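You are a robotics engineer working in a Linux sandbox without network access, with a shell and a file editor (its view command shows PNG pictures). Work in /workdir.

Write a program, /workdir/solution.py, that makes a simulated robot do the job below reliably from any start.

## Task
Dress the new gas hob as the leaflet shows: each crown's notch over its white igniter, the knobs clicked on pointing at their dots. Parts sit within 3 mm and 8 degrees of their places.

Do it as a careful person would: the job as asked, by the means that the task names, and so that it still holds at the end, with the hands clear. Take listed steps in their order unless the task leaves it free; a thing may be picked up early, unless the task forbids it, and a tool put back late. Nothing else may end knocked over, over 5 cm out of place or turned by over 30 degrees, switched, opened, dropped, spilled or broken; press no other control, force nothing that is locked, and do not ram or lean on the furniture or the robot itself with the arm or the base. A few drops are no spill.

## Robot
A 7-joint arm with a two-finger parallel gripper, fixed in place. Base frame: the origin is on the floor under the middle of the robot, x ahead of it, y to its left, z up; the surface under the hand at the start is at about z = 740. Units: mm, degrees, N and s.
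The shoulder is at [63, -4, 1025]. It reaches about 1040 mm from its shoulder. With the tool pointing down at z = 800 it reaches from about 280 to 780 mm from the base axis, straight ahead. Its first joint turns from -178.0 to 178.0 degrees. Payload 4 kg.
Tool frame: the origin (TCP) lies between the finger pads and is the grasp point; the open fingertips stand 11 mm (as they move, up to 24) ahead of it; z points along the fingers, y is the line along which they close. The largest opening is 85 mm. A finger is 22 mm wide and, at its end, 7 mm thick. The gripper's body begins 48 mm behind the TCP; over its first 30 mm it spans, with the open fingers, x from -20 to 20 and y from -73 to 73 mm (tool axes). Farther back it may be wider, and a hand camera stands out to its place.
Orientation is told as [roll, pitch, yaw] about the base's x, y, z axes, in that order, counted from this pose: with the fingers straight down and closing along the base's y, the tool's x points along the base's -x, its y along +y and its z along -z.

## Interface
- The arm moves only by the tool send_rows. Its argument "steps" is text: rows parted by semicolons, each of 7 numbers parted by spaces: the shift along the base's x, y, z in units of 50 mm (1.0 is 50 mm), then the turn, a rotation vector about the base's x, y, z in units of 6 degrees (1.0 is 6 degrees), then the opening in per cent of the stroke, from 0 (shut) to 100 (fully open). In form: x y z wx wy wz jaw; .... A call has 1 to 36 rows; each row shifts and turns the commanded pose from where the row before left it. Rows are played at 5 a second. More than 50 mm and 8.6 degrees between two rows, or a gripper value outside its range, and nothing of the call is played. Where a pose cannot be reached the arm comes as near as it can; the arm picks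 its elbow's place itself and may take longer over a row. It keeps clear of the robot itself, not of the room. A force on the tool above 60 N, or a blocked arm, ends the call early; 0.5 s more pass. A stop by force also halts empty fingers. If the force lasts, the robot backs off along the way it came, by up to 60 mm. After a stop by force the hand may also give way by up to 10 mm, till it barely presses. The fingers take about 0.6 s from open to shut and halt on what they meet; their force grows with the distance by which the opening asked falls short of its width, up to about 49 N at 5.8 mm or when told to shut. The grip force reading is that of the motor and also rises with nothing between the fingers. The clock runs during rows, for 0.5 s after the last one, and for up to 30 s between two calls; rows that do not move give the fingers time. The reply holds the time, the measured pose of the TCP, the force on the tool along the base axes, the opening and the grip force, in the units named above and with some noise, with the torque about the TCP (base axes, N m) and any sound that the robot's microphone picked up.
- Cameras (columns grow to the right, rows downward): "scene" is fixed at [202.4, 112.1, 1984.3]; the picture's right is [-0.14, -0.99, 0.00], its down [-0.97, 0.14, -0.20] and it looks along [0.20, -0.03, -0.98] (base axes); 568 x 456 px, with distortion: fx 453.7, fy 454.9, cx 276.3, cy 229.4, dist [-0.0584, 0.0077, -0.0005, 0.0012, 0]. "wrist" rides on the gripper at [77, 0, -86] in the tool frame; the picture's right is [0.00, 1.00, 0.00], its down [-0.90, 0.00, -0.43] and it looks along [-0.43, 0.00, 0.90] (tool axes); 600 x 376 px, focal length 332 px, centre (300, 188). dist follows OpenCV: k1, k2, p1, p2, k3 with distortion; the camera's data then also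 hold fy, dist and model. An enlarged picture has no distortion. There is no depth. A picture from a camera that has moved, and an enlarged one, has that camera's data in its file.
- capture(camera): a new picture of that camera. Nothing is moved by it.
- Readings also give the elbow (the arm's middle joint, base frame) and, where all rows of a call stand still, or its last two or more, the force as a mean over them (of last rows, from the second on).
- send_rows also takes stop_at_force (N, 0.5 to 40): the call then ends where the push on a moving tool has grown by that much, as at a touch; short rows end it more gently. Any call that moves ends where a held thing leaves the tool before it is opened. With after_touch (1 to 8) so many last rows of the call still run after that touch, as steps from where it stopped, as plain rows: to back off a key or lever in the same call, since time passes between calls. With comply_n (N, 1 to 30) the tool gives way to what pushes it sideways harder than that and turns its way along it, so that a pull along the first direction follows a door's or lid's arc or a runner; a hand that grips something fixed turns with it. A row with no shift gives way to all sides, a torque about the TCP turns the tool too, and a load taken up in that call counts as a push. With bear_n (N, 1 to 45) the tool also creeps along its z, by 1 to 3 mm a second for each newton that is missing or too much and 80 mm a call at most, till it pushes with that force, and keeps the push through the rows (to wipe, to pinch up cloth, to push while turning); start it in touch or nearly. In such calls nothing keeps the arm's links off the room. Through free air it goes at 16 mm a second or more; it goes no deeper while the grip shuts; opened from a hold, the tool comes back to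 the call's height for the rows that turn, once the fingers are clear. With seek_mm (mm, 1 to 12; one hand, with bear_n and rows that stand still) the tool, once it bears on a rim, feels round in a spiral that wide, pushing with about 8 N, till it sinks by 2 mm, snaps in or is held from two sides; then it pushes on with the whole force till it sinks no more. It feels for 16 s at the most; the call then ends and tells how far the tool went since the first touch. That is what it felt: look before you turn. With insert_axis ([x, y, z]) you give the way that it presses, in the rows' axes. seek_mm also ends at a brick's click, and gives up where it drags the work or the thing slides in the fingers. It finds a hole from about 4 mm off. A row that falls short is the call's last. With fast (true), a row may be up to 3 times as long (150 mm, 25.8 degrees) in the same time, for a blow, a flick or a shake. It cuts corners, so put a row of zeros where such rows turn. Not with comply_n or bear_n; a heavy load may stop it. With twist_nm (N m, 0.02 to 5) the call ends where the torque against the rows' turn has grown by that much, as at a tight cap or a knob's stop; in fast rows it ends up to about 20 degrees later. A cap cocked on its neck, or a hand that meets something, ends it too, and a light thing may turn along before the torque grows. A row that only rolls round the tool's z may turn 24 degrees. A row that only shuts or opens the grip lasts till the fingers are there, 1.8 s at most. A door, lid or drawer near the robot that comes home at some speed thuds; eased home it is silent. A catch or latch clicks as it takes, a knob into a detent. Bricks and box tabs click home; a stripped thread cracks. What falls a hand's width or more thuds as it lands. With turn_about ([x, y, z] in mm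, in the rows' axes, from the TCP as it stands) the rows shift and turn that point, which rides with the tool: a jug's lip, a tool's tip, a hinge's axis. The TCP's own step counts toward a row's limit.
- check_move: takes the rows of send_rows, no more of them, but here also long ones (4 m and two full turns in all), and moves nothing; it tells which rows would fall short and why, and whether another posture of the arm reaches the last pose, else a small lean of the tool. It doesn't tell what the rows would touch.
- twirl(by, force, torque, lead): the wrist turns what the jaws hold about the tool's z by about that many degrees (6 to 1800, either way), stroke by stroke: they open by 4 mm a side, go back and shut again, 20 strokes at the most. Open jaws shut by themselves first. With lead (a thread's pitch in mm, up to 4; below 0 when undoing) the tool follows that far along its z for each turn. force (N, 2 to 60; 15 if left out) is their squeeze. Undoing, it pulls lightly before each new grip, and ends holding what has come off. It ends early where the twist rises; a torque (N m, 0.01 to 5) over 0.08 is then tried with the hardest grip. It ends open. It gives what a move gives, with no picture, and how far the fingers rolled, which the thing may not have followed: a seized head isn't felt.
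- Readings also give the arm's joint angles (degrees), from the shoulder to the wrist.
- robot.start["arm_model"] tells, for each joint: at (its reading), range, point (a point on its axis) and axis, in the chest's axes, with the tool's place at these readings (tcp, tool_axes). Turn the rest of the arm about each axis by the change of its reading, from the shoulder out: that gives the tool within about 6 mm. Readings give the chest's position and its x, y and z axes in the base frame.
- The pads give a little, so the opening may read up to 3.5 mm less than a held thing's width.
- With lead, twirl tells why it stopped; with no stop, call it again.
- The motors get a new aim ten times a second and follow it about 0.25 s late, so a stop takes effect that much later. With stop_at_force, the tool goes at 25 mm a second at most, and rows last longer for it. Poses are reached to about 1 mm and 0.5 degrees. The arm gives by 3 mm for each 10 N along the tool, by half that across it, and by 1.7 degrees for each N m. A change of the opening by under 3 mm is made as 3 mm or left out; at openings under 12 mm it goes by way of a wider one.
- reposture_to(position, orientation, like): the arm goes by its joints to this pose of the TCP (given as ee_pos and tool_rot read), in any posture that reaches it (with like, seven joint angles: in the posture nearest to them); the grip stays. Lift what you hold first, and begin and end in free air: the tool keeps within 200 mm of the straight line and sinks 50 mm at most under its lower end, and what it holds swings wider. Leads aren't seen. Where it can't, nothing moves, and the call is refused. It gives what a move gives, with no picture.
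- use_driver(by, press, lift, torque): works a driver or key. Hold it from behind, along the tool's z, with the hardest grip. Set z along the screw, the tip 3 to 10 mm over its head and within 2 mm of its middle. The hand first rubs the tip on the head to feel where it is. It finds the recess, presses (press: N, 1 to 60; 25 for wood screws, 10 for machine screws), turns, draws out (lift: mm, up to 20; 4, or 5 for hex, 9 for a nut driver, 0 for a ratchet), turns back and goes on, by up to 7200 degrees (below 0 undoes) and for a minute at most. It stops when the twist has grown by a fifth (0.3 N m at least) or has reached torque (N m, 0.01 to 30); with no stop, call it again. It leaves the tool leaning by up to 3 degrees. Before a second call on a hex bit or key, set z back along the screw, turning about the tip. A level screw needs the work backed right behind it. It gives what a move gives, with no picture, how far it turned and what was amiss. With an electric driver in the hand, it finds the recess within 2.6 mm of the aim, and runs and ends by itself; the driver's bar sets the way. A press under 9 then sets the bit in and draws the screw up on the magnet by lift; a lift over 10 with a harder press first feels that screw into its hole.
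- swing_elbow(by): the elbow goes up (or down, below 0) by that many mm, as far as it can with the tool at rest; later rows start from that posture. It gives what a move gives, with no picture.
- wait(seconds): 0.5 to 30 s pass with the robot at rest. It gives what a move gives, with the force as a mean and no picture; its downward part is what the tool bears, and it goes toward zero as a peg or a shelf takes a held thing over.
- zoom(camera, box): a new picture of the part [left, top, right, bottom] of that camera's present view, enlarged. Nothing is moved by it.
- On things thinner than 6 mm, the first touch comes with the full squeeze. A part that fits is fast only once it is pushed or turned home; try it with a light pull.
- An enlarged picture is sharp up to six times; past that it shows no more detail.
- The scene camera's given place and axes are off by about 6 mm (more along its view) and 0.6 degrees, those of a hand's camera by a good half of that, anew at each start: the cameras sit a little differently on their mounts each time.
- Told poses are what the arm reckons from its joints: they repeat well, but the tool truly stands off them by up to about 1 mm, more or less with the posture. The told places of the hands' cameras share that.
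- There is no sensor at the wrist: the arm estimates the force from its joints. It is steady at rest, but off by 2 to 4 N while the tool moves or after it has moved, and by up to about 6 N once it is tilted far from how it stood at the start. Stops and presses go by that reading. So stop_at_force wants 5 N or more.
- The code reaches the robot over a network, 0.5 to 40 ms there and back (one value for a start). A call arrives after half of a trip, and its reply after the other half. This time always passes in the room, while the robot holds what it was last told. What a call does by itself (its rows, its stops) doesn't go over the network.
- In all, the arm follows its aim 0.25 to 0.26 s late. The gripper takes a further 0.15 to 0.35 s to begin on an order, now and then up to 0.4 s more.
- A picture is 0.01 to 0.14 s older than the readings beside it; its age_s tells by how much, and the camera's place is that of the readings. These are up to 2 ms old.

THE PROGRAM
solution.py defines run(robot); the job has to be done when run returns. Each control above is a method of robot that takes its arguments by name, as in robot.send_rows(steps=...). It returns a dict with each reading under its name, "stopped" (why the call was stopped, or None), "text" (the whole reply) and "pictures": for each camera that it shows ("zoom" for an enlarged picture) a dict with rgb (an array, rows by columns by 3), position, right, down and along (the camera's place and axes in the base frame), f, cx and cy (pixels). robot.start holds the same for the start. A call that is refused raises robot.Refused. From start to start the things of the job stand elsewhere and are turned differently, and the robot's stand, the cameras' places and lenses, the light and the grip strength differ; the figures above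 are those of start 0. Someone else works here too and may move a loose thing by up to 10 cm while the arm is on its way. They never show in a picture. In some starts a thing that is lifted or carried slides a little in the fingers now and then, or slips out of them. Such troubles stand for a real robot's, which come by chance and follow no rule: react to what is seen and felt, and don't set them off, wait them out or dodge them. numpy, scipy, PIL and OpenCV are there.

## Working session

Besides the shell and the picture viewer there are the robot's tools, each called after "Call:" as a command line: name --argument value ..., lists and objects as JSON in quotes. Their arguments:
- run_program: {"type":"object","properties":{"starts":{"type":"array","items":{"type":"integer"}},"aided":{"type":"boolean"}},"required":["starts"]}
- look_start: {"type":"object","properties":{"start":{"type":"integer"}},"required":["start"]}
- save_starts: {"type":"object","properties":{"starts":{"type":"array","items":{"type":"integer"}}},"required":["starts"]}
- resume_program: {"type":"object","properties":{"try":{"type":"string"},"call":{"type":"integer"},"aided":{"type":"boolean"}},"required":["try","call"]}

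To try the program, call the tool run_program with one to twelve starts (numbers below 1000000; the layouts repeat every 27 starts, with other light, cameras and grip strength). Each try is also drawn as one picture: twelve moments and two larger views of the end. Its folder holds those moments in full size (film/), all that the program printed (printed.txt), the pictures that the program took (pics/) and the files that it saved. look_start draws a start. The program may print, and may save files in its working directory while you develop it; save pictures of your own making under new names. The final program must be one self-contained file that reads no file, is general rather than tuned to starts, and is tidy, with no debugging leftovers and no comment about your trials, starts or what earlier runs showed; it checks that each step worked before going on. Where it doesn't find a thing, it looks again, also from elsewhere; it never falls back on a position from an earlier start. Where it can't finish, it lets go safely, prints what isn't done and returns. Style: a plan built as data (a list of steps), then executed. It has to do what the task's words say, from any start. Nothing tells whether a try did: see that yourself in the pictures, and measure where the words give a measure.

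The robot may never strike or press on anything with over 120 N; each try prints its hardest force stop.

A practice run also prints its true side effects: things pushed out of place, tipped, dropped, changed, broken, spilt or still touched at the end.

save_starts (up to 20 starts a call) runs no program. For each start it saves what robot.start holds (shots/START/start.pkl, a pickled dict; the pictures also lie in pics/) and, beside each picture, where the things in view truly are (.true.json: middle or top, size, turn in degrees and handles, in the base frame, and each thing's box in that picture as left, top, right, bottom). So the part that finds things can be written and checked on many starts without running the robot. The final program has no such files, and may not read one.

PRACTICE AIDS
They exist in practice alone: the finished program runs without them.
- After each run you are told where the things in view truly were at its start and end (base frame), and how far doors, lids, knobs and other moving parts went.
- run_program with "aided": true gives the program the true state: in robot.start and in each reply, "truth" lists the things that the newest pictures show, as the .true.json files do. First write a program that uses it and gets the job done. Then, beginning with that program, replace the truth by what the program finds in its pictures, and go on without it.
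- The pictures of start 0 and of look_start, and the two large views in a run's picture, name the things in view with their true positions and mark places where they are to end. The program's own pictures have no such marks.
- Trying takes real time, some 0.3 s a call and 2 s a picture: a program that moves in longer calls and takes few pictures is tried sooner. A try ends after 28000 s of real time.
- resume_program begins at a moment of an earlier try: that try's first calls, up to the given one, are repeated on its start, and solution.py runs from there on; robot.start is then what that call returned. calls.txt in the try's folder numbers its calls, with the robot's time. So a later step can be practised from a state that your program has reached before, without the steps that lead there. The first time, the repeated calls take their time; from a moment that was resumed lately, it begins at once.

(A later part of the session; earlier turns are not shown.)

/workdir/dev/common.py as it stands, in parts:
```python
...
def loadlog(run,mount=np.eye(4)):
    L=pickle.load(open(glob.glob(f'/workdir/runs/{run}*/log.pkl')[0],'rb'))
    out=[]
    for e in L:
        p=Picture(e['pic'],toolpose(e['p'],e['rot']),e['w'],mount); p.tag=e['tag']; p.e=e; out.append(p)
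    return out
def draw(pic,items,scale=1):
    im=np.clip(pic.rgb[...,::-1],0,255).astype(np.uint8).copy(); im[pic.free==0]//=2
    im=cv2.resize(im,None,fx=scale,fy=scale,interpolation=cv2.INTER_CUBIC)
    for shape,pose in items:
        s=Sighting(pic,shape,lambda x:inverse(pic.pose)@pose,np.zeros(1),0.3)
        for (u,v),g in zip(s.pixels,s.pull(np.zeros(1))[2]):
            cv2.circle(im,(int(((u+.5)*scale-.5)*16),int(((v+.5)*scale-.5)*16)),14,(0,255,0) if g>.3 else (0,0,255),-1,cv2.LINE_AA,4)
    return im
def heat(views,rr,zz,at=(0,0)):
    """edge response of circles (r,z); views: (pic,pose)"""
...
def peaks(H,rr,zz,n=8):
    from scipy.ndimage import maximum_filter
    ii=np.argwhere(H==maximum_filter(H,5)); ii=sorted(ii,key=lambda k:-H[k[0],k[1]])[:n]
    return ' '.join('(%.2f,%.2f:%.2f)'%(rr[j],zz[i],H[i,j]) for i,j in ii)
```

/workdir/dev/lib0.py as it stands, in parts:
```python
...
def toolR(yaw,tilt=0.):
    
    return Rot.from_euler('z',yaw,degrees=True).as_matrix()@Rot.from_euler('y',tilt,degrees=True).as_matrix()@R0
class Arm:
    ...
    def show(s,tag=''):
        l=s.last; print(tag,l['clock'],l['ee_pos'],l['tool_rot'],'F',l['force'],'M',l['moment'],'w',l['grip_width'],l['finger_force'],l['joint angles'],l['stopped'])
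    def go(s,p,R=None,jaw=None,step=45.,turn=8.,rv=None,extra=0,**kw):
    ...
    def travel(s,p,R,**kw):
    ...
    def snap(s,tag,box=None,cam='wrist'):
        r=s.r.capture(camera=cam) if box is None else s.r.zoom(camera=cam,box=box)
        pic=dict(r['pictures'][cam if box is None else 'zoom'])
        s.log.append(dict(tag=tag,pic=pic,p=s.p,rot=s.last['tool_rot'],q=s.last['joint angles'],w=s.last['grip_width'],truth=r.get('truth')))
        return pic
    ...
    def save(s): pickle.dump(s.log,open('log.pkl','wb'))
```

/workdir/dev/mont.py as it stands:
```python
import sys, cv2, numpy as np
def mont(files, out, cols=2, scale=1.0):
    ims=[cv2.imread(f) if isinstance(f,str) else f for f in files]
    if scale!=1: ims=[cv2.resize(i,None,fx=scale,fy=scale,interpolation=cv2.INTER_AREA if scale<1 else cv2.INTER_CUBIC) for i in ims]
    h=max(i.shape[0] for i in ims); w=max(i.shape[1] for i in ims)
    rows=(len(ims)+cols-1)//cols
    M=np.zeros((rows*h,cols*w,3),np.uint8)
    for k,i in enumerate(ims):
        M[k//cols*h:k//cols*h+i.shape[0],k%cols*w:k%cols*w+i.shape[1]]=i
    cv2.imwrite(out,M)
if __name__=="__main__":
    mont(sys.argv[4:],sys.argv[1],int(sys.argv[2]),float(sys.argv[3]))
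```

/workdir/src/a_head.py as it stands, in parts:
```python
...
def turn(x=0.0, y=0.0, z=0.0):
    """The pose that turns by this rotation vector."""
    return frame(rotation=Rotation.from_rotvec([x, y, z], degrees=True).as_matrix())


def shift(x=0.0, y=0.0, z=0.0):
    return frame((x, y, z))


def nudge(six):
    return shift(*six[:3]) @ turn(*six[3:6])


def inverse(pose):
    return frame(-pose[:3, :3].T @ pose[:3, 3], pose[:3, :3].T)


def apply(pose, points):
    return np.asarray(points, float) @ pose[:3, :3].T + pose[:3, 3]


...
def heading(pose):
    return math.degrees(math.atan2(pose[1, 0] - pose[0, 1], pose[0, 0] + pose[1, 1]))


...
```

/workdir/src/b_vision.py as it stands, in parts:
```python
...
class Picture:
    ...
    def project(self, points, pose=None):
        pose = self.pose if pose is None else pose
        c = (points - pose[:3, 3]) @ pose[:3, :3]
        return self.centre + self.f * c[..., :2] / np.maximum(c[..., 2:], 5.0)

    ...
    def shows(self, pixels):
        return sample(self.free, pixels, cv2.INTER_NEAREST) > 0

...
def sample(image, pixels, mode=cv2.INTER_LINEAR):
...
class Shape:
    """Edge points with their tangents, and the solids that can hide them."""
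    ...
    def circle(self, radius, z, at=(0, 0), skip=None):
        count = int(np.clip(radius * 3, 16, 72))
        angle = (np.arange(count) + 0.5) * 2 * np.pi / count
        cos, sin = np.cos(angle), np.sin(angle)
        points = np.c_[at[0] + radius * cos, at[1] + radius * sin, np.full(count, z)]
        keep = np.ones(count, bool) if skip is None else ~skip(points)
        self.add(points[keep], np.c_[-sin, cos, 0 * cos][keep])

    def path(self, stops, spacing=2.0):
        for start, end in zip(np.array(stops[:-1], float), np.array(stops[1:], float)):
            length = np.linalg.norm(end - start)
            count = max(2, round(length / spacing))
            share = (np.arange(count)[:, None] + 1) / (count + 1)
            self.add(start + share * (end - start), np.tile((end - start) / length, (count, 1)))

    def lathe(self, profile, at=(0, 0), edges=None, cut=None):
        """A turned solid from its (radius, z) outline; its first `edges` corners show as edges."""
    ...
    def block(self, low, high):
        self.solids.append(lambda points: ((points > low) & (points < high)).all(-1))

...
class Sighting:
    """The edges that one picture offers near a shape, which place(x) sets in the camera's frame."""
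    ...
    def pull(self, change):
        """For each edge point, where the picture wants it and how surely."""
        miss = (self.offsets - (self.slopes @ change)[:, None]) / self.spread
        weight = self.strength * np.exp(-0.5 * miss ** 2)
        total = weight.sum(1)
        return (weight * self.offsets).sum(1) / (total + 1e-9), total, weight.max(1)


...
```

View /workdir/dev/a.png

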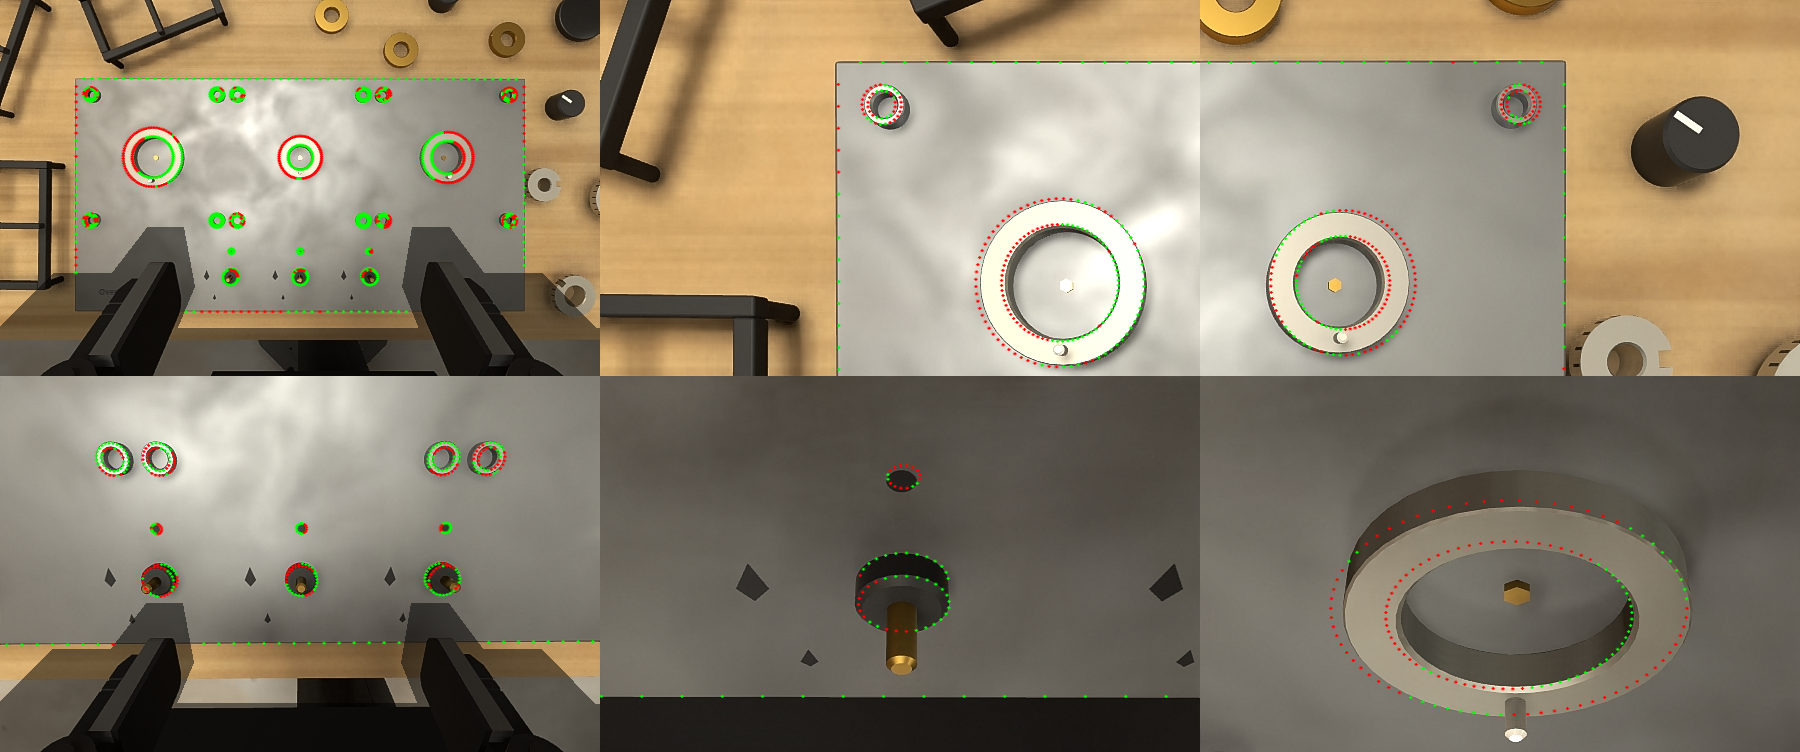

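```bash
cd /workdir/dev && cat >> common.py <<'EOF'
def dimfit(build,d,free,pv,doubt,slacks,x=None,dd=1.5):
    """pv: list of (pic, place(x)); fits x and dims"""
    d=dict(d); n=len(doubt); x=np.zeros(n) if x is None else x.copy()
    prior=np.diag(np.r_[1/np.array(doubt,float)**2,np.full(len(free),1/dd**2)])
    for slack in slacks:
        S=build(d); dP=[]
        for k in free:
            S2=build({**d,k:d[k]+1e-6}); dP.append((S2.points-S.points)/1e-6)
        sts=[]
        for pic,place in pv:
            s=Sighting(pic,S,place,x,slack)
            if not len(s.points): continue
            idx=np.array([np.flatnonzero((S.points==q).all(1))[0] for q in s.points])
            pr=lambda Q:pic.project(apply(place(x),Q),np.eye(4))
            run=pr(s.points+.1*S.tangents[idx])-s.pixels; nn=run[:,::-1]*[1,-1]/np.linalg.norm(run,axis=1,keepdims=True)
            s.slopes=np.c_[s.slopes,np.stack([((pr(s.points+1e-3*q[idx])-s.pixels)*nn).sum(1)/1e-3 for q in dP],1)]
            sts.append(s)
        ch=np.zeros(n+len(free))
        for _ in range(10):
            M=prior.copy(); v=-prior@np.r_[x,np.zeros(len(free))]
            for s in sts:
                aim,t,_=s.pull(ch); W=s.slopes.T*(t/(t+.25)/(2*s.spread[:,0])**2); M+=W@s.slopes; v+=W@aim
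            ch=np.linalg.solve(M,v)
        x=x+ch[:n]
        for k,c in zip(free,ch[n:]): d[k]+=c
    return x,d,np.concatenate([s.pull(ch)[2] for s in sts]).mean()
def pd(d): print({k:round(float(v),2) for k,v in d.items()})
EOF
cat > m1.py <<'EOF'
from common import *
P=loadlog('004')
def hobshape(d):
    s=Shape()
    for u,r in ((-1,10),(0,0),(1,5)):
        at=(u*d['pitch'],d['bv']); s.lathe([(d['ro']+r,d['bh']),(d['ri']+r,d['bh']),(d['ri']+r-1,d['bh']-1),(d['ri']+r-1,0),(d['ro']+r,0)],at,2)
        for a in(-1,1):
            for b in(-1,1):
                s.lathe([(d['so'],d['sh']),(d['si'],d['sh']),(d['si'],0),(d['so'],0)],(at[0]+a*d['foot'],at[1]+b*d['foot']),2)
        s.circle(d['dr'],0,(u*d['kp'],d['dv']))
        s.lathe([(d['kr'],0),(d['kr'],d['kh']),(0,d['kh']),(0,0)],(u*d['kp'],d['kv']),2)
    a,b=d['L'],d['W']
    s.path([(-a,b,0),(a,b,0),(a,-b,0),(-a,-b,0),(-a,b,0)],10)
    return s
d=dict(pitch=179,bv=46.5,ro=24.5,ri=14.5,bh=10,so=8,si=6,sh=7,foot=77,dr=3,kp=86,dv=-70.5,kr=9.3,kv=-101,kh=6,L=280,W=145.5)
H0=shift(441,80,780)@turn(z=-90)
pv=[(p,lambda x,p=p:inverse(p.told@nudge(x[4:]))@H0@shift(*x[:3])@turn(z=x[3])) for p in P]
x=np.array([ 1.18,-1.71,4.37,-0.07,-0.69,-3.13,2.42,0.52,0.09,0.14])
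x,d,sc=dimfit(hobshape,d,list(d),pv,[5,5,5,1,3,3,3,.5,.5,.5],[1.5,1,1,.7,.5,.5,.3,.3],x); print(x,sc); pd(d)
H=H0@shift(*x[:3])@turn(z=x[3]); S=hobshape(d); M=nudge(x[4:])
V=[]
for p in P:
    p.pose=p.told@M
    y,sc,n=fit([(p,S,lambda y:inverse(p.pose)@H@nudge(y))],[1,1,1,.1,.1,.1],[.7,.5,.3,.2])
    print(p.tag,p.f,y,round(sc,2),n); V.append((p,H@nudge(y)))
pickle.dump((M,H),open('cal0.pkl','wb'))
st=.1
print('burnerL',peaks(heat(V[17:],rr:=np.arange(20,38,st),zz:=np.arange(-2,14,st),(-d['pitch'],d['bv'])),rr,zz))
print('boss',peaks(heat(V[11:17],rr:=np.arange(1,12,st),zz:=np.arange(-2,28,st),(0,d['kv'])),rr,zz,10))
Hh=sum(heat(V[1:9]+V[11:17:2]+V[17::2],rr:=np.arange(3,11,st),zz:=np.arange(-2,10,st),(u*d['pitch']+a*d['foot'],d['bv']+b*d['foot'])) for u in(-1,0) for a in(-1,1) for b in(-1,1))
print('socket',peaks(Hh,rr,zz))
print('ign',peaks(heat(V[18::2],rr:=np.arange(.5,4,st),zz:=np.arange(8,24,st),(-d['pitch'],d['bv']-29)),rr,zz))
EOF
time python3 m1.py
```

```text
[ 0.85 -1.57  5.45 -0.03 -0.28 -3.84  4.98  0.36  0.02  0.09] 0.6609668930764412
{'pitch': 177.9, 'bv': 45.85, 'ro': 24.5, 'ri': 14.33, 'bh': 9.38, 'so': 6.74, 'si': 6.74, 'sh': 2.81, 'foot': 76.83, 'dr': 2.58, 'kp': 84.98, 'dv': -70.04, 'kr': 9.39, 'kv': -100.04, 'kh': 5.1, 'L': 278.54, 'W': 144.01}
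hob 331.9 [-0.09 -0.07 -0.69 -0.02 -0.01  0.04] 0.78 1176
hobL 331.9 [ 0.09  0.11 -0.18  0.   -0.07  0.06] 0.72 764
hobL 663.8 [ 0.02 -0.11 -0.2   0.03 -0.05 -0.05] 0.77 214
hobL 663.8 [ 0.03 -0.04  0.39 -0.03 -0.04  0.1 ] 0.64 301
hobL 663.8 [-0.12  0.18  0.22  0.02 -0.    0.02] 0.76 312
hobR 331.9 [ 0.11 -0.09 -0.04 -0.04  0.04  0.01] 0.71 756
hobR 663.8 [-0.41  0.01 -0.65 -0.01  0.15 -0.08] 0.6 301
hobR 663.8 [ 0.07 -0.3   0.01  0.01  0.02  0.08] 0.8 199
hobR 663.8 [-0.09 -0.07 -0.05  0.01 -0.01 -0.02] 0.77 299
hob90 331.9 [ 0.21  0.07 -0.43 -0.07 -0.09  0.01] 0.73 625
hob0 331.9 [-0.03  0.28 -0.17 -0.12 -0.04 -0.04] 0.73 1059
spin 331.9 [ 0.07 -0.33 -0.93 -0.12 -0.01 -0.01] 0.61 360
spin 990.5 [ 0.08 -0.03  0.33 -0.01 -0.    0.  ] 0.74 56
spin 331.9 [ 0.06  0.15  0.38  0.08 -0.04 -0.02] 0.71 371
spin 990.5 [ 0.04 -0.26 -0.11  0.05 -0.01 -0.01] 0.74 72
spin 331.9 [ 0.19  0.08  0.02  0.01  0.1  -0.07] 0.67 578
spin 990.5 [ 0.74  0.14  0.52 -0.01  0.01  0.03] 0.8 71
burn 331.9 [-0.63  0.78 -0.55 -0.07  0.01  0.16] 0.65 376
burn 990.5 [-0.8   0.5   0.4   0.    0.01 -0.01] 0.89 120
burn 331.9 [-0.06  0.66  0.58 -0.1  -0.02 -0.08] 0.57 520
burn 990.5 [ 0.14  0.21  0.25 -0.03 -0.01 -0.01] 0.71 144
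burn 331.9 [-0.25 -0.46 -0.1   0.02 -0.   -0.04] 0.54 361
burn 990.5 [-0.21 -0.2   0.24 -0.03 -0.02  0.01] 0.79 144
burnerL (23.40,8.30:4.28) (24.40,9.40:4.02) (34.50,9.30:3.78) (34.90,8.90:3.47) (23.40,-0.20:2.83) (35.10,0.20:2.73) (29.90,3.70:1.97) (22.30,2.80:1.94)
boss (9.40,5.20:5.11) (9.50,0.00:4.90) (3.00,19.70:4.46) (2.00,20.80:4.15) (3.10,15.90:3.87) (1.60,18.60:3.84) (3.10,17.50:3.71) (10.00,3.10:3.69) (3.00,6.80:3.61) (8.00,6.80:3.47)
socket (6.10,5.80:39.35) (6.80,2.80:39.04) (5.70,4.70:37.73) (7.20,-1.90:35.06) (8.60,0.30:34.94) (5.40,0.50:34.24) (8.20,5.80:33.28) (9.30,3.90:24.77)
ign (0.50,15.70:1.38) (2.50,17.20:1.37) (0.50,19.00:1.24) (1.50,18.20:1.15) (1.60,16.50:1.10) (2.50,9.30:0.83) (1.90,14.60:0.78) (1.40,8.40:0.78)
real	0m18.024s
user	0m17.987s
sys	0m0.228s
```

```bash
cd /workdir/dev && cat > m2.py <<'EOF'
from common import *
P=loadlog('004'); M,H=pickle.load(open('cal0.pkl','rb'))
def hobshape(d):
    s=Shape()
    for u,r in ((-1,10),(0,0),(1,5)):
        at=(u*d['pitch'],d['bv']); ro=d['ro']+r; ri=d['ri']+r; h=d['bh']
        s.lathe([(ro,0),(ro,h-d['co']),(ro-d['co'],h),(ri+d['ci'],h),(ri,h-d['ci']),(ri,0)],at)
        for a in(-1,1):
            for b in(-1,1):
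                s.lathe([(d['so'],0),(d['so'],d['sh']-.4),(d['so']-.4,d['sh']),(d['si']+d['sc'],d['sh']),(d['si'],d['sh']-d['sc']),(d['si'],0)],(at[0]+a*d['foot'],at[1]+b*d['foot']))
        s.circle(d['dr'],0,(u*d['kp'],d['dv']))
        s.lathe([(d['kr'],0),(d['kr'],d['kh']),(d['kr']-d['kc'],d['kh']+d['kc']),(3,d['kh']+d['kc']),(3,d['top']-1),(2,d['top']),(0,d['top']),(0,0)],(u*d['kp'],d['kv']))
        s.lathe([(2.5,h),(2.5,d['ih']-1),(1.5,d['ih']),(0,d['ih']),(0,h)],(at[0],at[1]-r-d['ir']))
    a,b=d['L'],d['W']
    s.path([(-a,b,0),(a,b,0),(a,-b,0),(-a,-b,0),(-a,b,0)],10)
    return s
d=dict(pitch=178,bv=46,ro=25,ri=13.4,bh=9.4,co=.5,ci=1,so=8.6,si=5.2,sc=1,sh=5.8,foot=77,dr=2.6,kp=85,dv=-70,kr=9.5,kv=-100,kh=5.2,kc=1.5,top=20.8,ih=18.2,ir=19,L=278.5,W=144)
poses=[H]*len(P)
for p in P: p.pose=p.told@M
for it in range(3):
    S=hobshape(d)
    for i in range(len(P)):
        grp=[j for j in range(len(P)) if np.allclose(P[j].tool,P[i].tool)]
        if grp[0]!=i: poses[i]=poses[grp[0]]; continue
        y,sc,n=fit([(P[j],S,lambda y,j=j:inverse(P[j].pose)@H@nudge(y)) for j in grp],[1,1,1,.1,.1,.1],[.7,.5,.3,.2,.12]); poses[i]=H@nudge(y)
        if it==2: print(P[i].tag,y,sc)
    x,d,sc=dimfit(hobshape,d,[k for k in d if k not in('pitch','bv')],[(p,lambda x,p=p,h=h:inverse(p.pose)@h@nudge(np.r_[x,0,0,0])) for p,h in zip(P,poses) if p.f>400],[1,1,1],[.3,.2,.12],dd=.3); print(x,sc); pd(d)
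S=hobshape(d)
mont([draw(P[i],[(S,poses[i])]) for i in (2,14,20)],'a.png',3)
EOF
time python3 m2.py
```

```text
Traceback (most recent call last):
  File "/workdir/dev/m2.py", line 27, in <module>
    x,d,sc=dimfit(hobshape,d,[k for k in d if k not in('pitch','bv')],[(p,lambda x,p=p,h=h:inverse(p.pose)@h@nudge(np.r_[x,0,0,0])) for p,h in zip(P,poses) if p.f>400],[1,1,1],[.3,.2,.12],dd=.3); print(x,sc); pd(d)
           ~~~~~~^^^^^^^^^^^^^^^^^^^^^^^^^^^^^^^^^^^^^^^^^^^^^^^^^^^^^^^^^^^^^^^^^^^^^^^^^^^^^^^^^^^^^^^^^^^^^^^^^^^^^^^^^^^^^^^^^^^^^^^^^^^^^^^^^^^^^^^^^^^^^^^^^^^^^^^^^^^^^^^^^^^^^^^^^^^^^^^^^
  File "/workdir/dev/common.py", line 44, in dimfit
    S2=build({**d,k:d[k]+1e-6}); dP.append((S2.points-S.points)/1e-6)
                                            ~~~~~~~~~^~~~~~~~~
ValueError: operands could not be broadcast together with shapes (3382,3) (3385,3) 

real	0m2.123s
user	0m2.138s
sys	0m0.173s
```

View /workdir/dev/a.png

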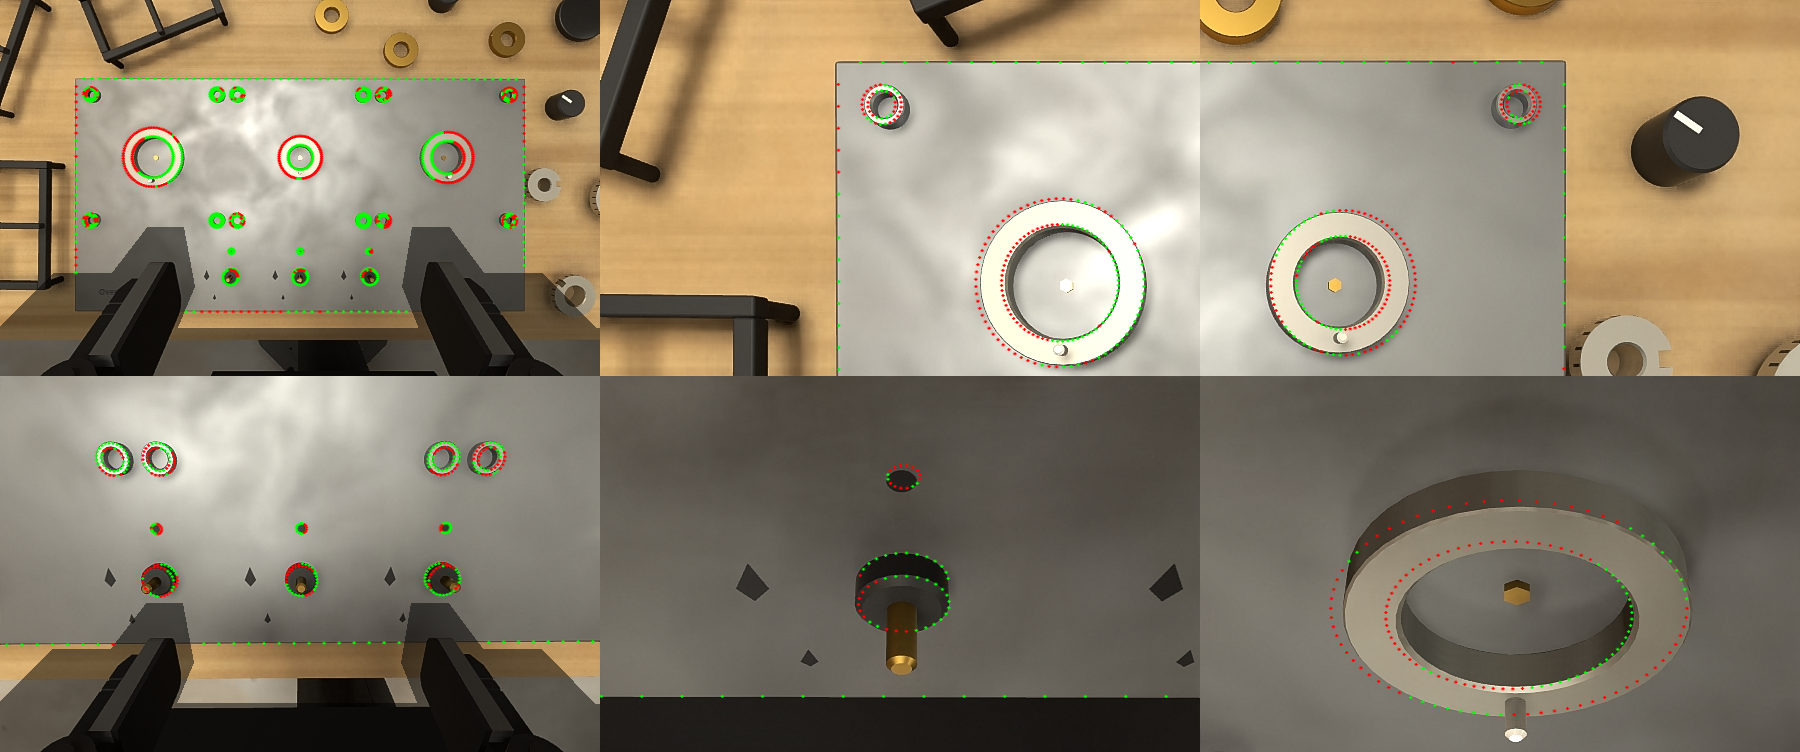

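```bash
cd /workdir/dev && sed -i 's/d=dict(d); n=len(doubt)/d={k:v+1.234e-4*(i+1) for i,(k,v) in enumerate(d.items())}; n=len(doubt)/' common.py && python3 m2.py && cat > m3.py <<'EOF'
from common import *
M,H=pickle.load(open('cal0.pkl','rb'))
P=loadlog('005',M@shift(0,0,0))
z0=H[2,3]-784.3+740
print(z0)
def crown(R):
    def b(d):
        s=Shape(); r=R+d['dr']; hole=R-d['hole']; sp=R-d['sp']; n=R-d['nd']; w=d['nw']; t=19; lo=d['lo']
        s.lathe([(r,lo),(r,t),(hole+d['c'],t),(hole,t-d['c']),(hole,0),(sp-d['sc'],0),(sp,d['sc']),(sp,lo)],cut=lambda p:(p[...,0]>R-6.3)&(abs(p[...,1])<3.95))
        e=math.sqrt(r*r-w*w)
        s.path([(e,w,t),(n,w,t),(n,-w,t),(e,-w,t)],.83)
        return s
    return b
def run(name,b,d,idx,c,yaw,free=None):
    out=[]
    for it in range(2):
        S=b(d); pv=[]
        for i in idx:
            T=shift(*c,z0)@turn(z=yaw)@shift(0,0,0); T=shift(1.3,-.8)@T
            y,sc,n=fit([(P[i],S,lambda y:inverse(P[i].pose)@T@shift(*y[:3])@turn(z=y[3]))],[2,2,.5,2],[1.5,1,.5,.3,.2,.12]); T=T@shift(*y[:3])@turn(z=y[3])
            pv.append((P[i],lambda x,i=i,T=T:inverse(P[i].pose)@T@shift(*x))); 
            if it: print('  ',name,i,T[:3,3],round(heading(T),2),round(sc,2),n); out.append(draw(P[i],[(S,T)]))
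        x,d,sc=dimfit(b,d,free or list(d),pv,[.5,.5,.1],[.5,.3,.2,.12],dd=.5)
    print(name,x,sc); pd(d); return out
dc=dict(dr=0,hole=13.6,sp=9.2,nd=6.3,nw=4,lo=8,c=1,sc=1)
o=run('L',crown(32),dc,[7,9],(435,-342),12)[1:]
o+=run('M',crown(27),dc,[11,15],(306,-283),137)
run('S',crown(22),dc,[13],(453,-242),4)
def knob(d):
    s=Shape(); r=d['r']; c=d['c']; t=24.5
    s.lathe([(r,0),(r,t-c),(r-c,t),(0,t),(0,0)]); a,b,w=d['a'],d['b'],d['w']
    s.path([(a,w,t+.2),(b,w,t+.2),(b,-w,t+.2),(a,-w,t+.2),(a,w,t+.2)],.83); return s
o+=run('knob',knob,dict(r=18,c=1.5,a=2,b=16,w=1.5),[21],(631,-384),148)
def bez(d):
    s=Shape(); r=d['r']; c=d['c']; h=d['h']; e=d['e']; t=d['t']
    s.lathe([(r,0),(r,t-c),(r-c,t),(h+e,t),(h,t-e),(h,0)]); return s
o+=run('bez',bez,dict(r=22,c=.5,h=10,e=1,t=8),[25],(636,-57),0)[:0]
o+=run('bez',bez,dict(r=22,c=.5,h=10,e=1,t=8),[27],(650,-202),0)
def sup(d):
    s=Shape(); o,i,t,w,tip,pt,lo=d['o'],d['i'],d['t'],d['w'],d['tip'],d['pt'],d['lo']
    for k in range(4):
        q=Shape()
        for sg in(1,-1):
            q.path([(o,sg*6,t),(o,sg*80,t)],6.1); q.path([(i,sg*6,t),(i,sg*70,t)],6.1)
            q.path([(o,sg*6,lo),(o,sg*80,lo)],6.1); q.path([(i,sg*6,lo),(i,sg*70,lo)],6.1)
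            q.path([(24,sg*w,pt),(70,sg*w,pt)],4.1); q.path([(24,sg*w,d['pl']),(70,sg*w,d['pl'])],4.1)
        q.path([(tip,-2,pt),(tip,2,pt)],1.1)
        R=turn(z=90*k); s.add(apply(R,q.points),apply(R,q.tangents))
        for a,b in(((i,-o,lo),(o,o,t)),((tip,-w,d['pl']),(o,w,pt))):
            c=apply(R,[a,b]); s.block(c.min(0),c.max(0))
    return s
o+=run('sup',sup,dict(o=82,i=72,t=43,lo=34,w=3.5,tip=22,pt=47,pl=37),[0,1,3,5],(402,483),89)[2:3]
mont(o,'b.png',3)
EOF
python3 m3.py
```

```text
[-0.   -0.02 -0.17] 0.7043579753130595
{'pitch': 178.0, 'bv': 46.0, 'ro': 24.53, 'ri': 13.43, 'bh': 9.64, 'co': 0.05, 'ci': 1.0, 'so': 8.46, 'si': 5.26, 'sc': 0.93, 'sh': 5.86, 'foot': 77.01, 'dr': 2.76, 'kp': 84.97, 'dv': -70.03, 'kr': 9.45, 'kv': -99.98, 'kh': 5.43, 'kc': 1.5, 'top': 20.92, 'ih': 18.72, 'ir': 18.51, 'L': 278.47, 'W': 144.31}
[0.   0.   0.01] 0.7074965712324268
{'pitch': 178.0, 'bv': 46.0, 'ro': 24.52, 'ri': 13.43, 'bh': 9.69, 'co': 0.05, 'ci': 0.99, 'so': 8.46, 'si': 5.26, 'sc': 0.93, 'sh': 5.8, 'foot': 77.01, 'dr': 2.77, 'kp': 84.94, 'dv': -70.04, 'kr': 9.46, 'kv': -100.01, 'kh': 5.4, 'kc': 1.5, 'top': 20.89, 'ih': 18.76, 'ir': 18.49, 'L': 278.47, 'W': 144.3}
hob [-0.15 -0.13 -0.71 -0.04 -0.03  0.02] 0.6550781842818896
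hobL [ 0.03 -0.04 -0.14  0.01 -0.1   0.  ] 0.7002494315617682
hobR [-0.09 -0.17 -0.36  0.05 -0.01 -0.02] 0.7000339575635682
hob90 [ 0.15  0.04 -0.37 -0.08 -0.04 -0.  ] 0.6915513301401435
hob0 [-0.06  0.05 -0.33 -0.05 -0.04 -0.03] 0.6888798876606848
spin [ 0.08 -0.2  -0.41 -0.06 -0.02 -0.  ] 0.7388687381563781
spin [ 0.08  0.02  0.16  0.11 -0.04 -0.02] 0.6809993699665424
spin [ 0.05  0.12 -0.46 -0.14 -0.08 -0.01] 0.6656658321444371
burn [-0.59  0.7  -0.6   0.04  0.13  0.13] 0.6837266942630085
burn [ 0.18 -0.09 -0.11 -0.08  0.   -0.06] 0.6135826946033128
burn [-0.03 -0.35  0.24 -0.12 -0.09  0.01] 0.6513350228970922
[ 0.   -0.    0.02] 0.7086107640970246
{'pitch': 178.0, 'bv': 46.0, 'ro': 24.52, 'ri': 13.43, 'bh': 9.7, 'co': 0.05, 'ci': 0.99, 'so': 8.46, 'si': 5.25, 'sc': 0.94, 'sh': 5.76, 'foot': 77.01, 'dr': 2.77, 'kp': 84.93, 'dv': -70.05, 'kr': 9.46, 'kv': -100.03, 'kh': 5.36, 'kc': 1.51, 'top': 20.86, 'ih': 18.77, 'ir': 18.48, 'L': 278.47, 'W': 144.28}
741.1499941039972
   L 7 [ 434.24 -342.22  741.17] 12.06 0.81 245
   L 9 [ 434.44 -342.51  741.14] 11.97 0.69 242
L [-0. -0. -0.] 0.7516890640773118
{'dr': -0.02, 'hole': 13.58, 'sp': 9.2, 'nd': 6.28, 'nw': 3.94, 'lo': 9.03, 'c': 1.0, 'sc': 1.0}
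   M 11 [ 305.81 -283.56  740.9 ] 137.01 0.77 236
   M 15 [ 305.59 -283.09  741.24] 137.1 0.82 190
M [0. 0. 0.] 0.7951442945746454
{'dr': -0.02, 'hole': 13.59, 'sp': 8.97, 'nd': 6.3, 'nw': 4.08, 'lo': 8.97, 'c': 1.02, 'sc': 1.16}
   S 13 [ 452.34 -242.6   741.23] 4.03 0.73 145
S [-0. -0. -0.] 0.7362791632675183
{'dr': 0.01, 'hole': 13.58, 'sp': 9.2, 'nd': 6.3, 'nw': 4.02, 'lo': 8.0, 'c': 1.02, 'sc': 1.0}
   knob 21 [ 630.14 -384.39  741.14] 147.67 0.69 122
knob [-0.  0.  0.] 0.6904814004243921
{'r': 17.99, 'c': 1.48, 'a': 1.88, 'b': 16.0, 'w': 1.67}
   bez 25 [634.92 -57.4  741.08] 0.0 0.87 193
bez [-0.    0.03  0.  ] 0.8787045254117579
{'r': 22.9, 'c': 0.0, 'h': 9.99, 'e': 0.96, 't': 7.55}Traceback (most recent call last):
  File "/workdir/dev/m3.py", line 38, in <module>
    o+=run('bez',bez,dict(r=22,c=.5,h=10,e=1,t=8),[27],(650,-202),0)
       ~~~^^^^^^^^^^^^^^^^^^^^^^^^^^^^^^^^^^^^^^^^^^^^^^^^^^^^^^^^^^
  File "/workdir/dev/m3.py", line 23, in run
    x,d,sc=dimfit(b,d,free or list(d),pv,[.5,.5,.1],[.5,.3,.2,.12],dd=.5)
           ~~~~~~^^^^^^^^^^^^^^^^^^^^^^^^^^^^^^^^^^^^^^^^^^^^^^^^^^^^^^^^
  File "/workdir/dev/common.py", line 62, in dimfit
    return x,d,np.concatenate([s.pull(ch)[2] for s in sts]).mean()
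               ~~~~~~~~~~~~~~^^^^^^^^^^^^^^^^^^^^^^^^^^^^^^
ValueError: need at least one array to concatenate
```

View /workdir/dev/b.png

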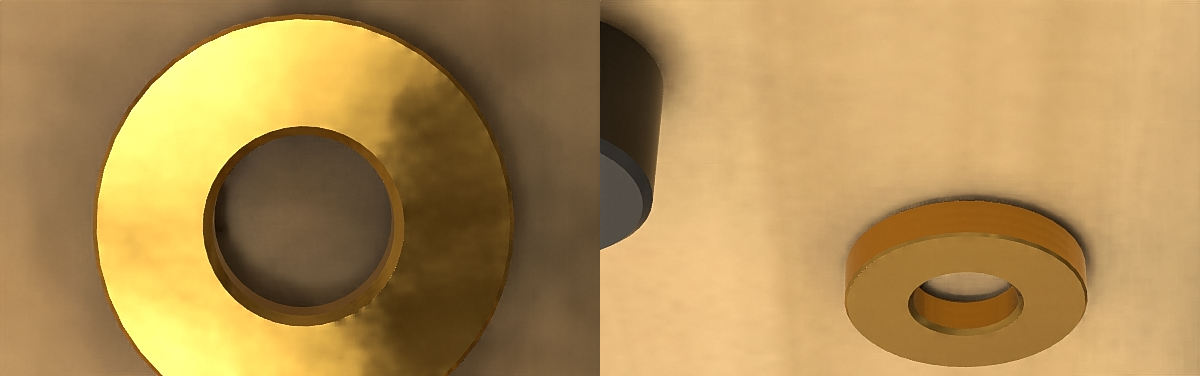

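```bash
cd /workdir/dev && python3 - <<'EOF'
s=open('m3.py').read()
s=s.replace("o+=run('bez',bez,dict(r=22,c=.5,h=10,e=1,t=8),[25],(636,-57),0)[:0]\n","").replace("[27],(650,-202),0)","[25,27],(636,-57),0,['h','e','t','c'])[1:]")
s=s.replace("def sup(d):","""def cap(d):
    s=Shape(); r=d['r']; s.lathe([(r,d['z']),(0,15),(0,0)],edges=1); return s
o+=run('cap',cap,dict(r=28,z=12),[17,19,18],(464,-493),0)[:1]
def sup(d):""").replace("mont(o,","mont(o[1:],")
open('m3.py','w').write(s)
EOF
python3 m3.py | tail -19
```

```text
{'dr': 0.01, 'hole': 13.58, 'sp': 9.2, 'nd': 6.3, 'nw': 4.02, 'lo': 8.0, 'c': 1.02, 'sc': 1.0}
   knob 21 [ 630.14 -384.39  741.14] 147.67 0.69 122
knob [-0.  0.  0.] 0.6904814004243921
{'r': 17.99, 'c': 1.48, 'a': 1.88, 'b': 16.0, 'w': 1.67}
   bez 25 [634.94 -57.62 742.58] -0.0 0.6 191
   bez 27 [635.22 -59.66 741.48] -0.0 0.55 206
bez [ 0.   -0.03 -0.01] 0.5770913188580727
{'r': 22.0, 'c': -0.29, 'h': 9.9, 'e': 0.97, 't': 8.22}
   cap 17 [ 463.89 -493.14  740.48] 0.0 0.89 54
   cap 19 [ 464.06 -493.66  741.16] 0.0 0.98 21
   cap 18 [ 464.47 -494.46  741.34] -0.0 0.79 72
cap [-0. -0.  0.] 0.8593487817819229
{'r': 27.96, 'z': 12.03}
   sup 0 [401.68 481.79 737.83] 89.28 0.84 382
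   sup 1 [401.66 481.79 737.32] 89.28 0.85 382
   sup 3 [404.51 483.19 742.26] 89.2 0.49 291
   sup 5 [402.33 482.37 741.59] 89.3 0.56 409
sup [ 0.01  0.04 -0.  ] 0.7241455763974298
{'o': 81.59, 'i': 72.23, 't': 40.28, 'lo': 30.77, 'w': 3.35, 'tip': 21.96, 'pt': 47.22, 'pl': 38.87}
```

View /workdir/dev/b.png

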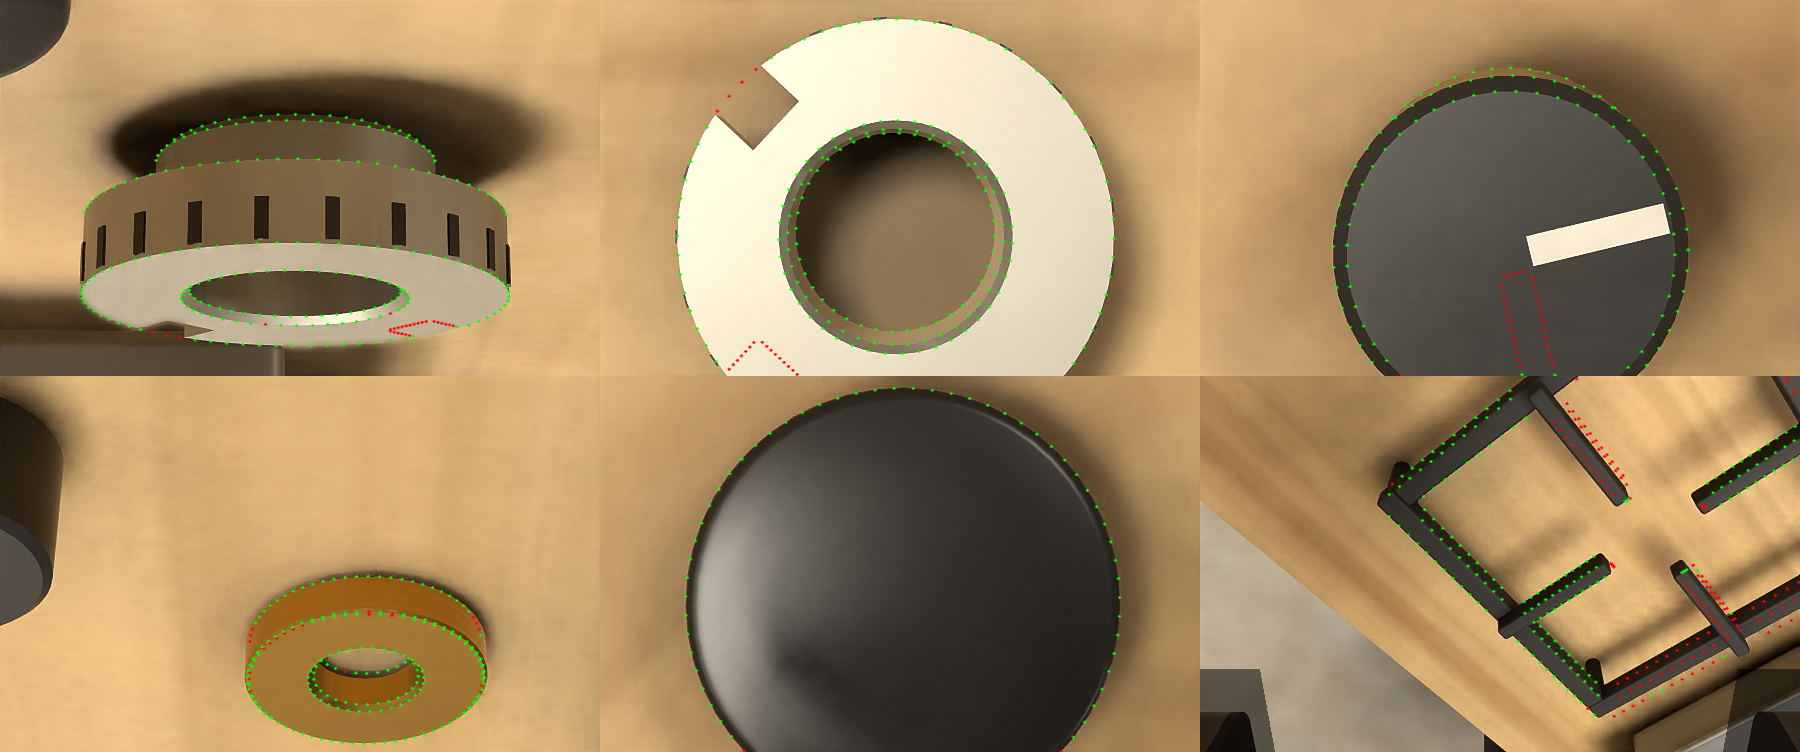

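```bash
cd /workdir/dev && cat > m4.py <<'EOF'
from common import *
M,H=pickle.load(open('cal0.pkl','rb'))
P=loadlog('005',M); z0=741.15
T=shift(635,-57.4,z0)
print('bez',peaks(heat([(P[i],T) for i in (25,27)],rr:=np.arange(7,25,.1),zz:=np.arange(-2,12,.1)),rr,zz,10))
def lheat(T,rr,zz,mk):
    Hh=np.zeros((len(zz),len(rr)))
    for pic in (P[1],P[3],P[5]):
        gx=cv2.Sobel(pic.log,cv2.CV_32F,1,0)/4; gy=cv2.Sobel(pic.log,cv2.CV_32F,0,1)/4
        for k in range(4):
          for sg in(1,-1):
            for i,z in enumerate(zz):
                Q=mk(rr[:,None],z,sg); px=pic.project(apply(T@turn(z=90*k),Q)); t=np.gradient(px,axis=1); t/=np.linalg.norm(t,axis=-1,keepdims=True)
                Hh[i]+=np.sqrt(np.linalg.norm(sample(gx,px)*t[...,1:]-sample(gy,px)*t[...,:1],axis=-1)*pic.shows(px)).mean(1)
    return Hh
T=shift(401.7,481.8,z0)@turn(z=89.28)
s=np.linspace(10,65,20)
zz=np.arange(20,52,.2)
A=lheat(T,rr:=np.arange(66,88,.2),zz,lambda r,z,sg:np.stack(np.broadcast_arrays(r,sg*s,z),-1)); print('frame',peaks(A,rr,zz))
s=np.linspace(26,66,20)
B=lheat(T,rr:=np.arange(0,8,.2),zz,lambda r,z,sg:np.stack(np.broadcast_arrays(s,sg*r,z),-1)); print('prong',peaks(B,rr,zz))
n=lambda A:cv2.applyColorMap(cv2.resize(cv2.normalize(A,None,0,255,cv2.NORM_MINMAX).astype(np.uint8)[::-1],None,fx=3,fy=3),cv2.COLORMAP_JET)
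cv2.imwrite('a.png',np.hstack([n(A),n(B)]))
EOF
python3 m4.py
```

```text
bez (10.90,7.10:1.53) (22.50,7.10:1.35) (23.00,6.60:1.12) (10.00,6.10:1.04) (10.30,-1.80:0.93) (10.80,5.40:0.92) (9.90,7.80:0.84) (10.00,0.00:0.81) (10.40,-0.40:0.80) (10.30,11.80:0.79)
frame (71.80,27.60:21.48) (82.00,35.20:21.42) (72.20,36.20:18.23) (69.00,40.40:14.60) (68.60,42.00:14.37) (75.60,22.40:13.43) (77.20,51.60:11.56) (85.80,21.40:11.38)
prong (3.40,45.80:22.10) (3.60,38.20:20.63) (3.40,37.40:20.40) (3.80,26.00:15.19) (2.40,28.60:13.34) (0.00,28.00:13.07) (3.40,20.00:12.97) (1.00,30.80:12.14)
```

View /workdir/dev/a.png

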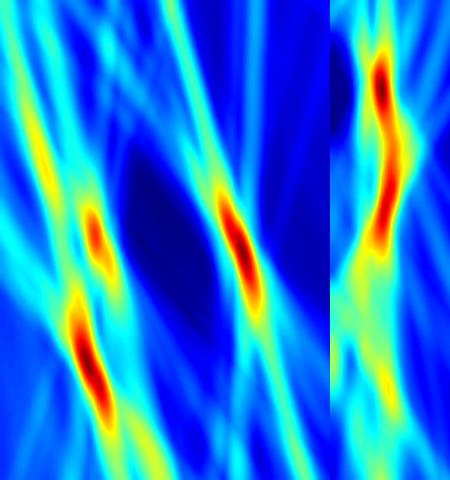

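```bash
cd /workdir && cat > dev/t1.py <<'EOF'
def run(robot):
    a=Arm(robot)
    a.travel(np.array([400,250,900.]),toolR(180)); a.show('t')
    def rows(s,**kw):
        a.last=robot.send_rows(steps=s,**kw); l=a.last; print(s[:40].ljust(40),l['clock'],l['ee_pos'],l['tool_rot'],l['force'],l['grip_width'],l['finger_force'],l['stopped'])
    for s in ['0 0 0 0 0 0 100']*2+['.01 0 0 0 0 0 100']*4+['0 -.01 0 0 0 0 100']*4+['0 0 0 .05 0 0 100']*3: rows(s)
    for i in range(5): a.go([380,240,870],toolR(180),extra=1); a.show('go')
    rows('0 0 0 0 0 0 0')
    a.snap('shut')
    rows(';'.join(['0 0 -.1 0 0 0 0']*16),stop_at_force=6); print(a.last['text'])
    a.last=robot.wait(seconds=1); a.show('wait')
    for i in range(3): rows('0 0 -.02 0 0 0 0;0 0 0 0 0 0 0;0 0 0 0 0 0 0')
    for i in range(6): rows('0 0 .02 0 0 0 0;0 0 0 0 0 0 0;0 0 0 0 0 0 0')
    for w in (50,75,100):
        rows('0 0 .2 0 0 0 0'); rows('0 0 0 0 0 0 %d'%w)
        rows(';'.join(['0 0 -.04 0 0 0 %d'%w]*16),stop_at_force=6); a.last=robot.wait(seconds=1); a.show('wait')
    a.go([380,240,900],toolR(180),jaw=30)
    a.travel(np.array([401.7-34,482.4,860]),toolR(179.2))
    for i in range(2): a.go([401.7-34,482.4,820],toolR(179.2),extra=1)
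    a.go([401.7-34,482.4,740+33+23.5],toolR(179.2),extra=1,step=10); a.last=robot.wait(seconds=1); a.show('down')
    a.snap('pre')
    rows('0 0 0 0 0 0 0'); a.jaw=0; a.snap('held')
    a.go(a.p+[0,0,40],step=8,extra=2); a.show('up'); a.snap('up')
    a.last=robot.wait(seconds=5); a.show('wait'); a.snap('up5')
    rows(';'.join(['0 0 -.1 0 0 0 0']*10),stop_at_force=8); print(a.last['text'])
    rows('0 0 0 0 0 0 30'); a.jaw=30; a.go(a.p+[0,0,80]); a.snap('end')
    a.save()
EOF
cat dev/lib0.py dev/t1.py > solution.py
```

```text
(no output)
```

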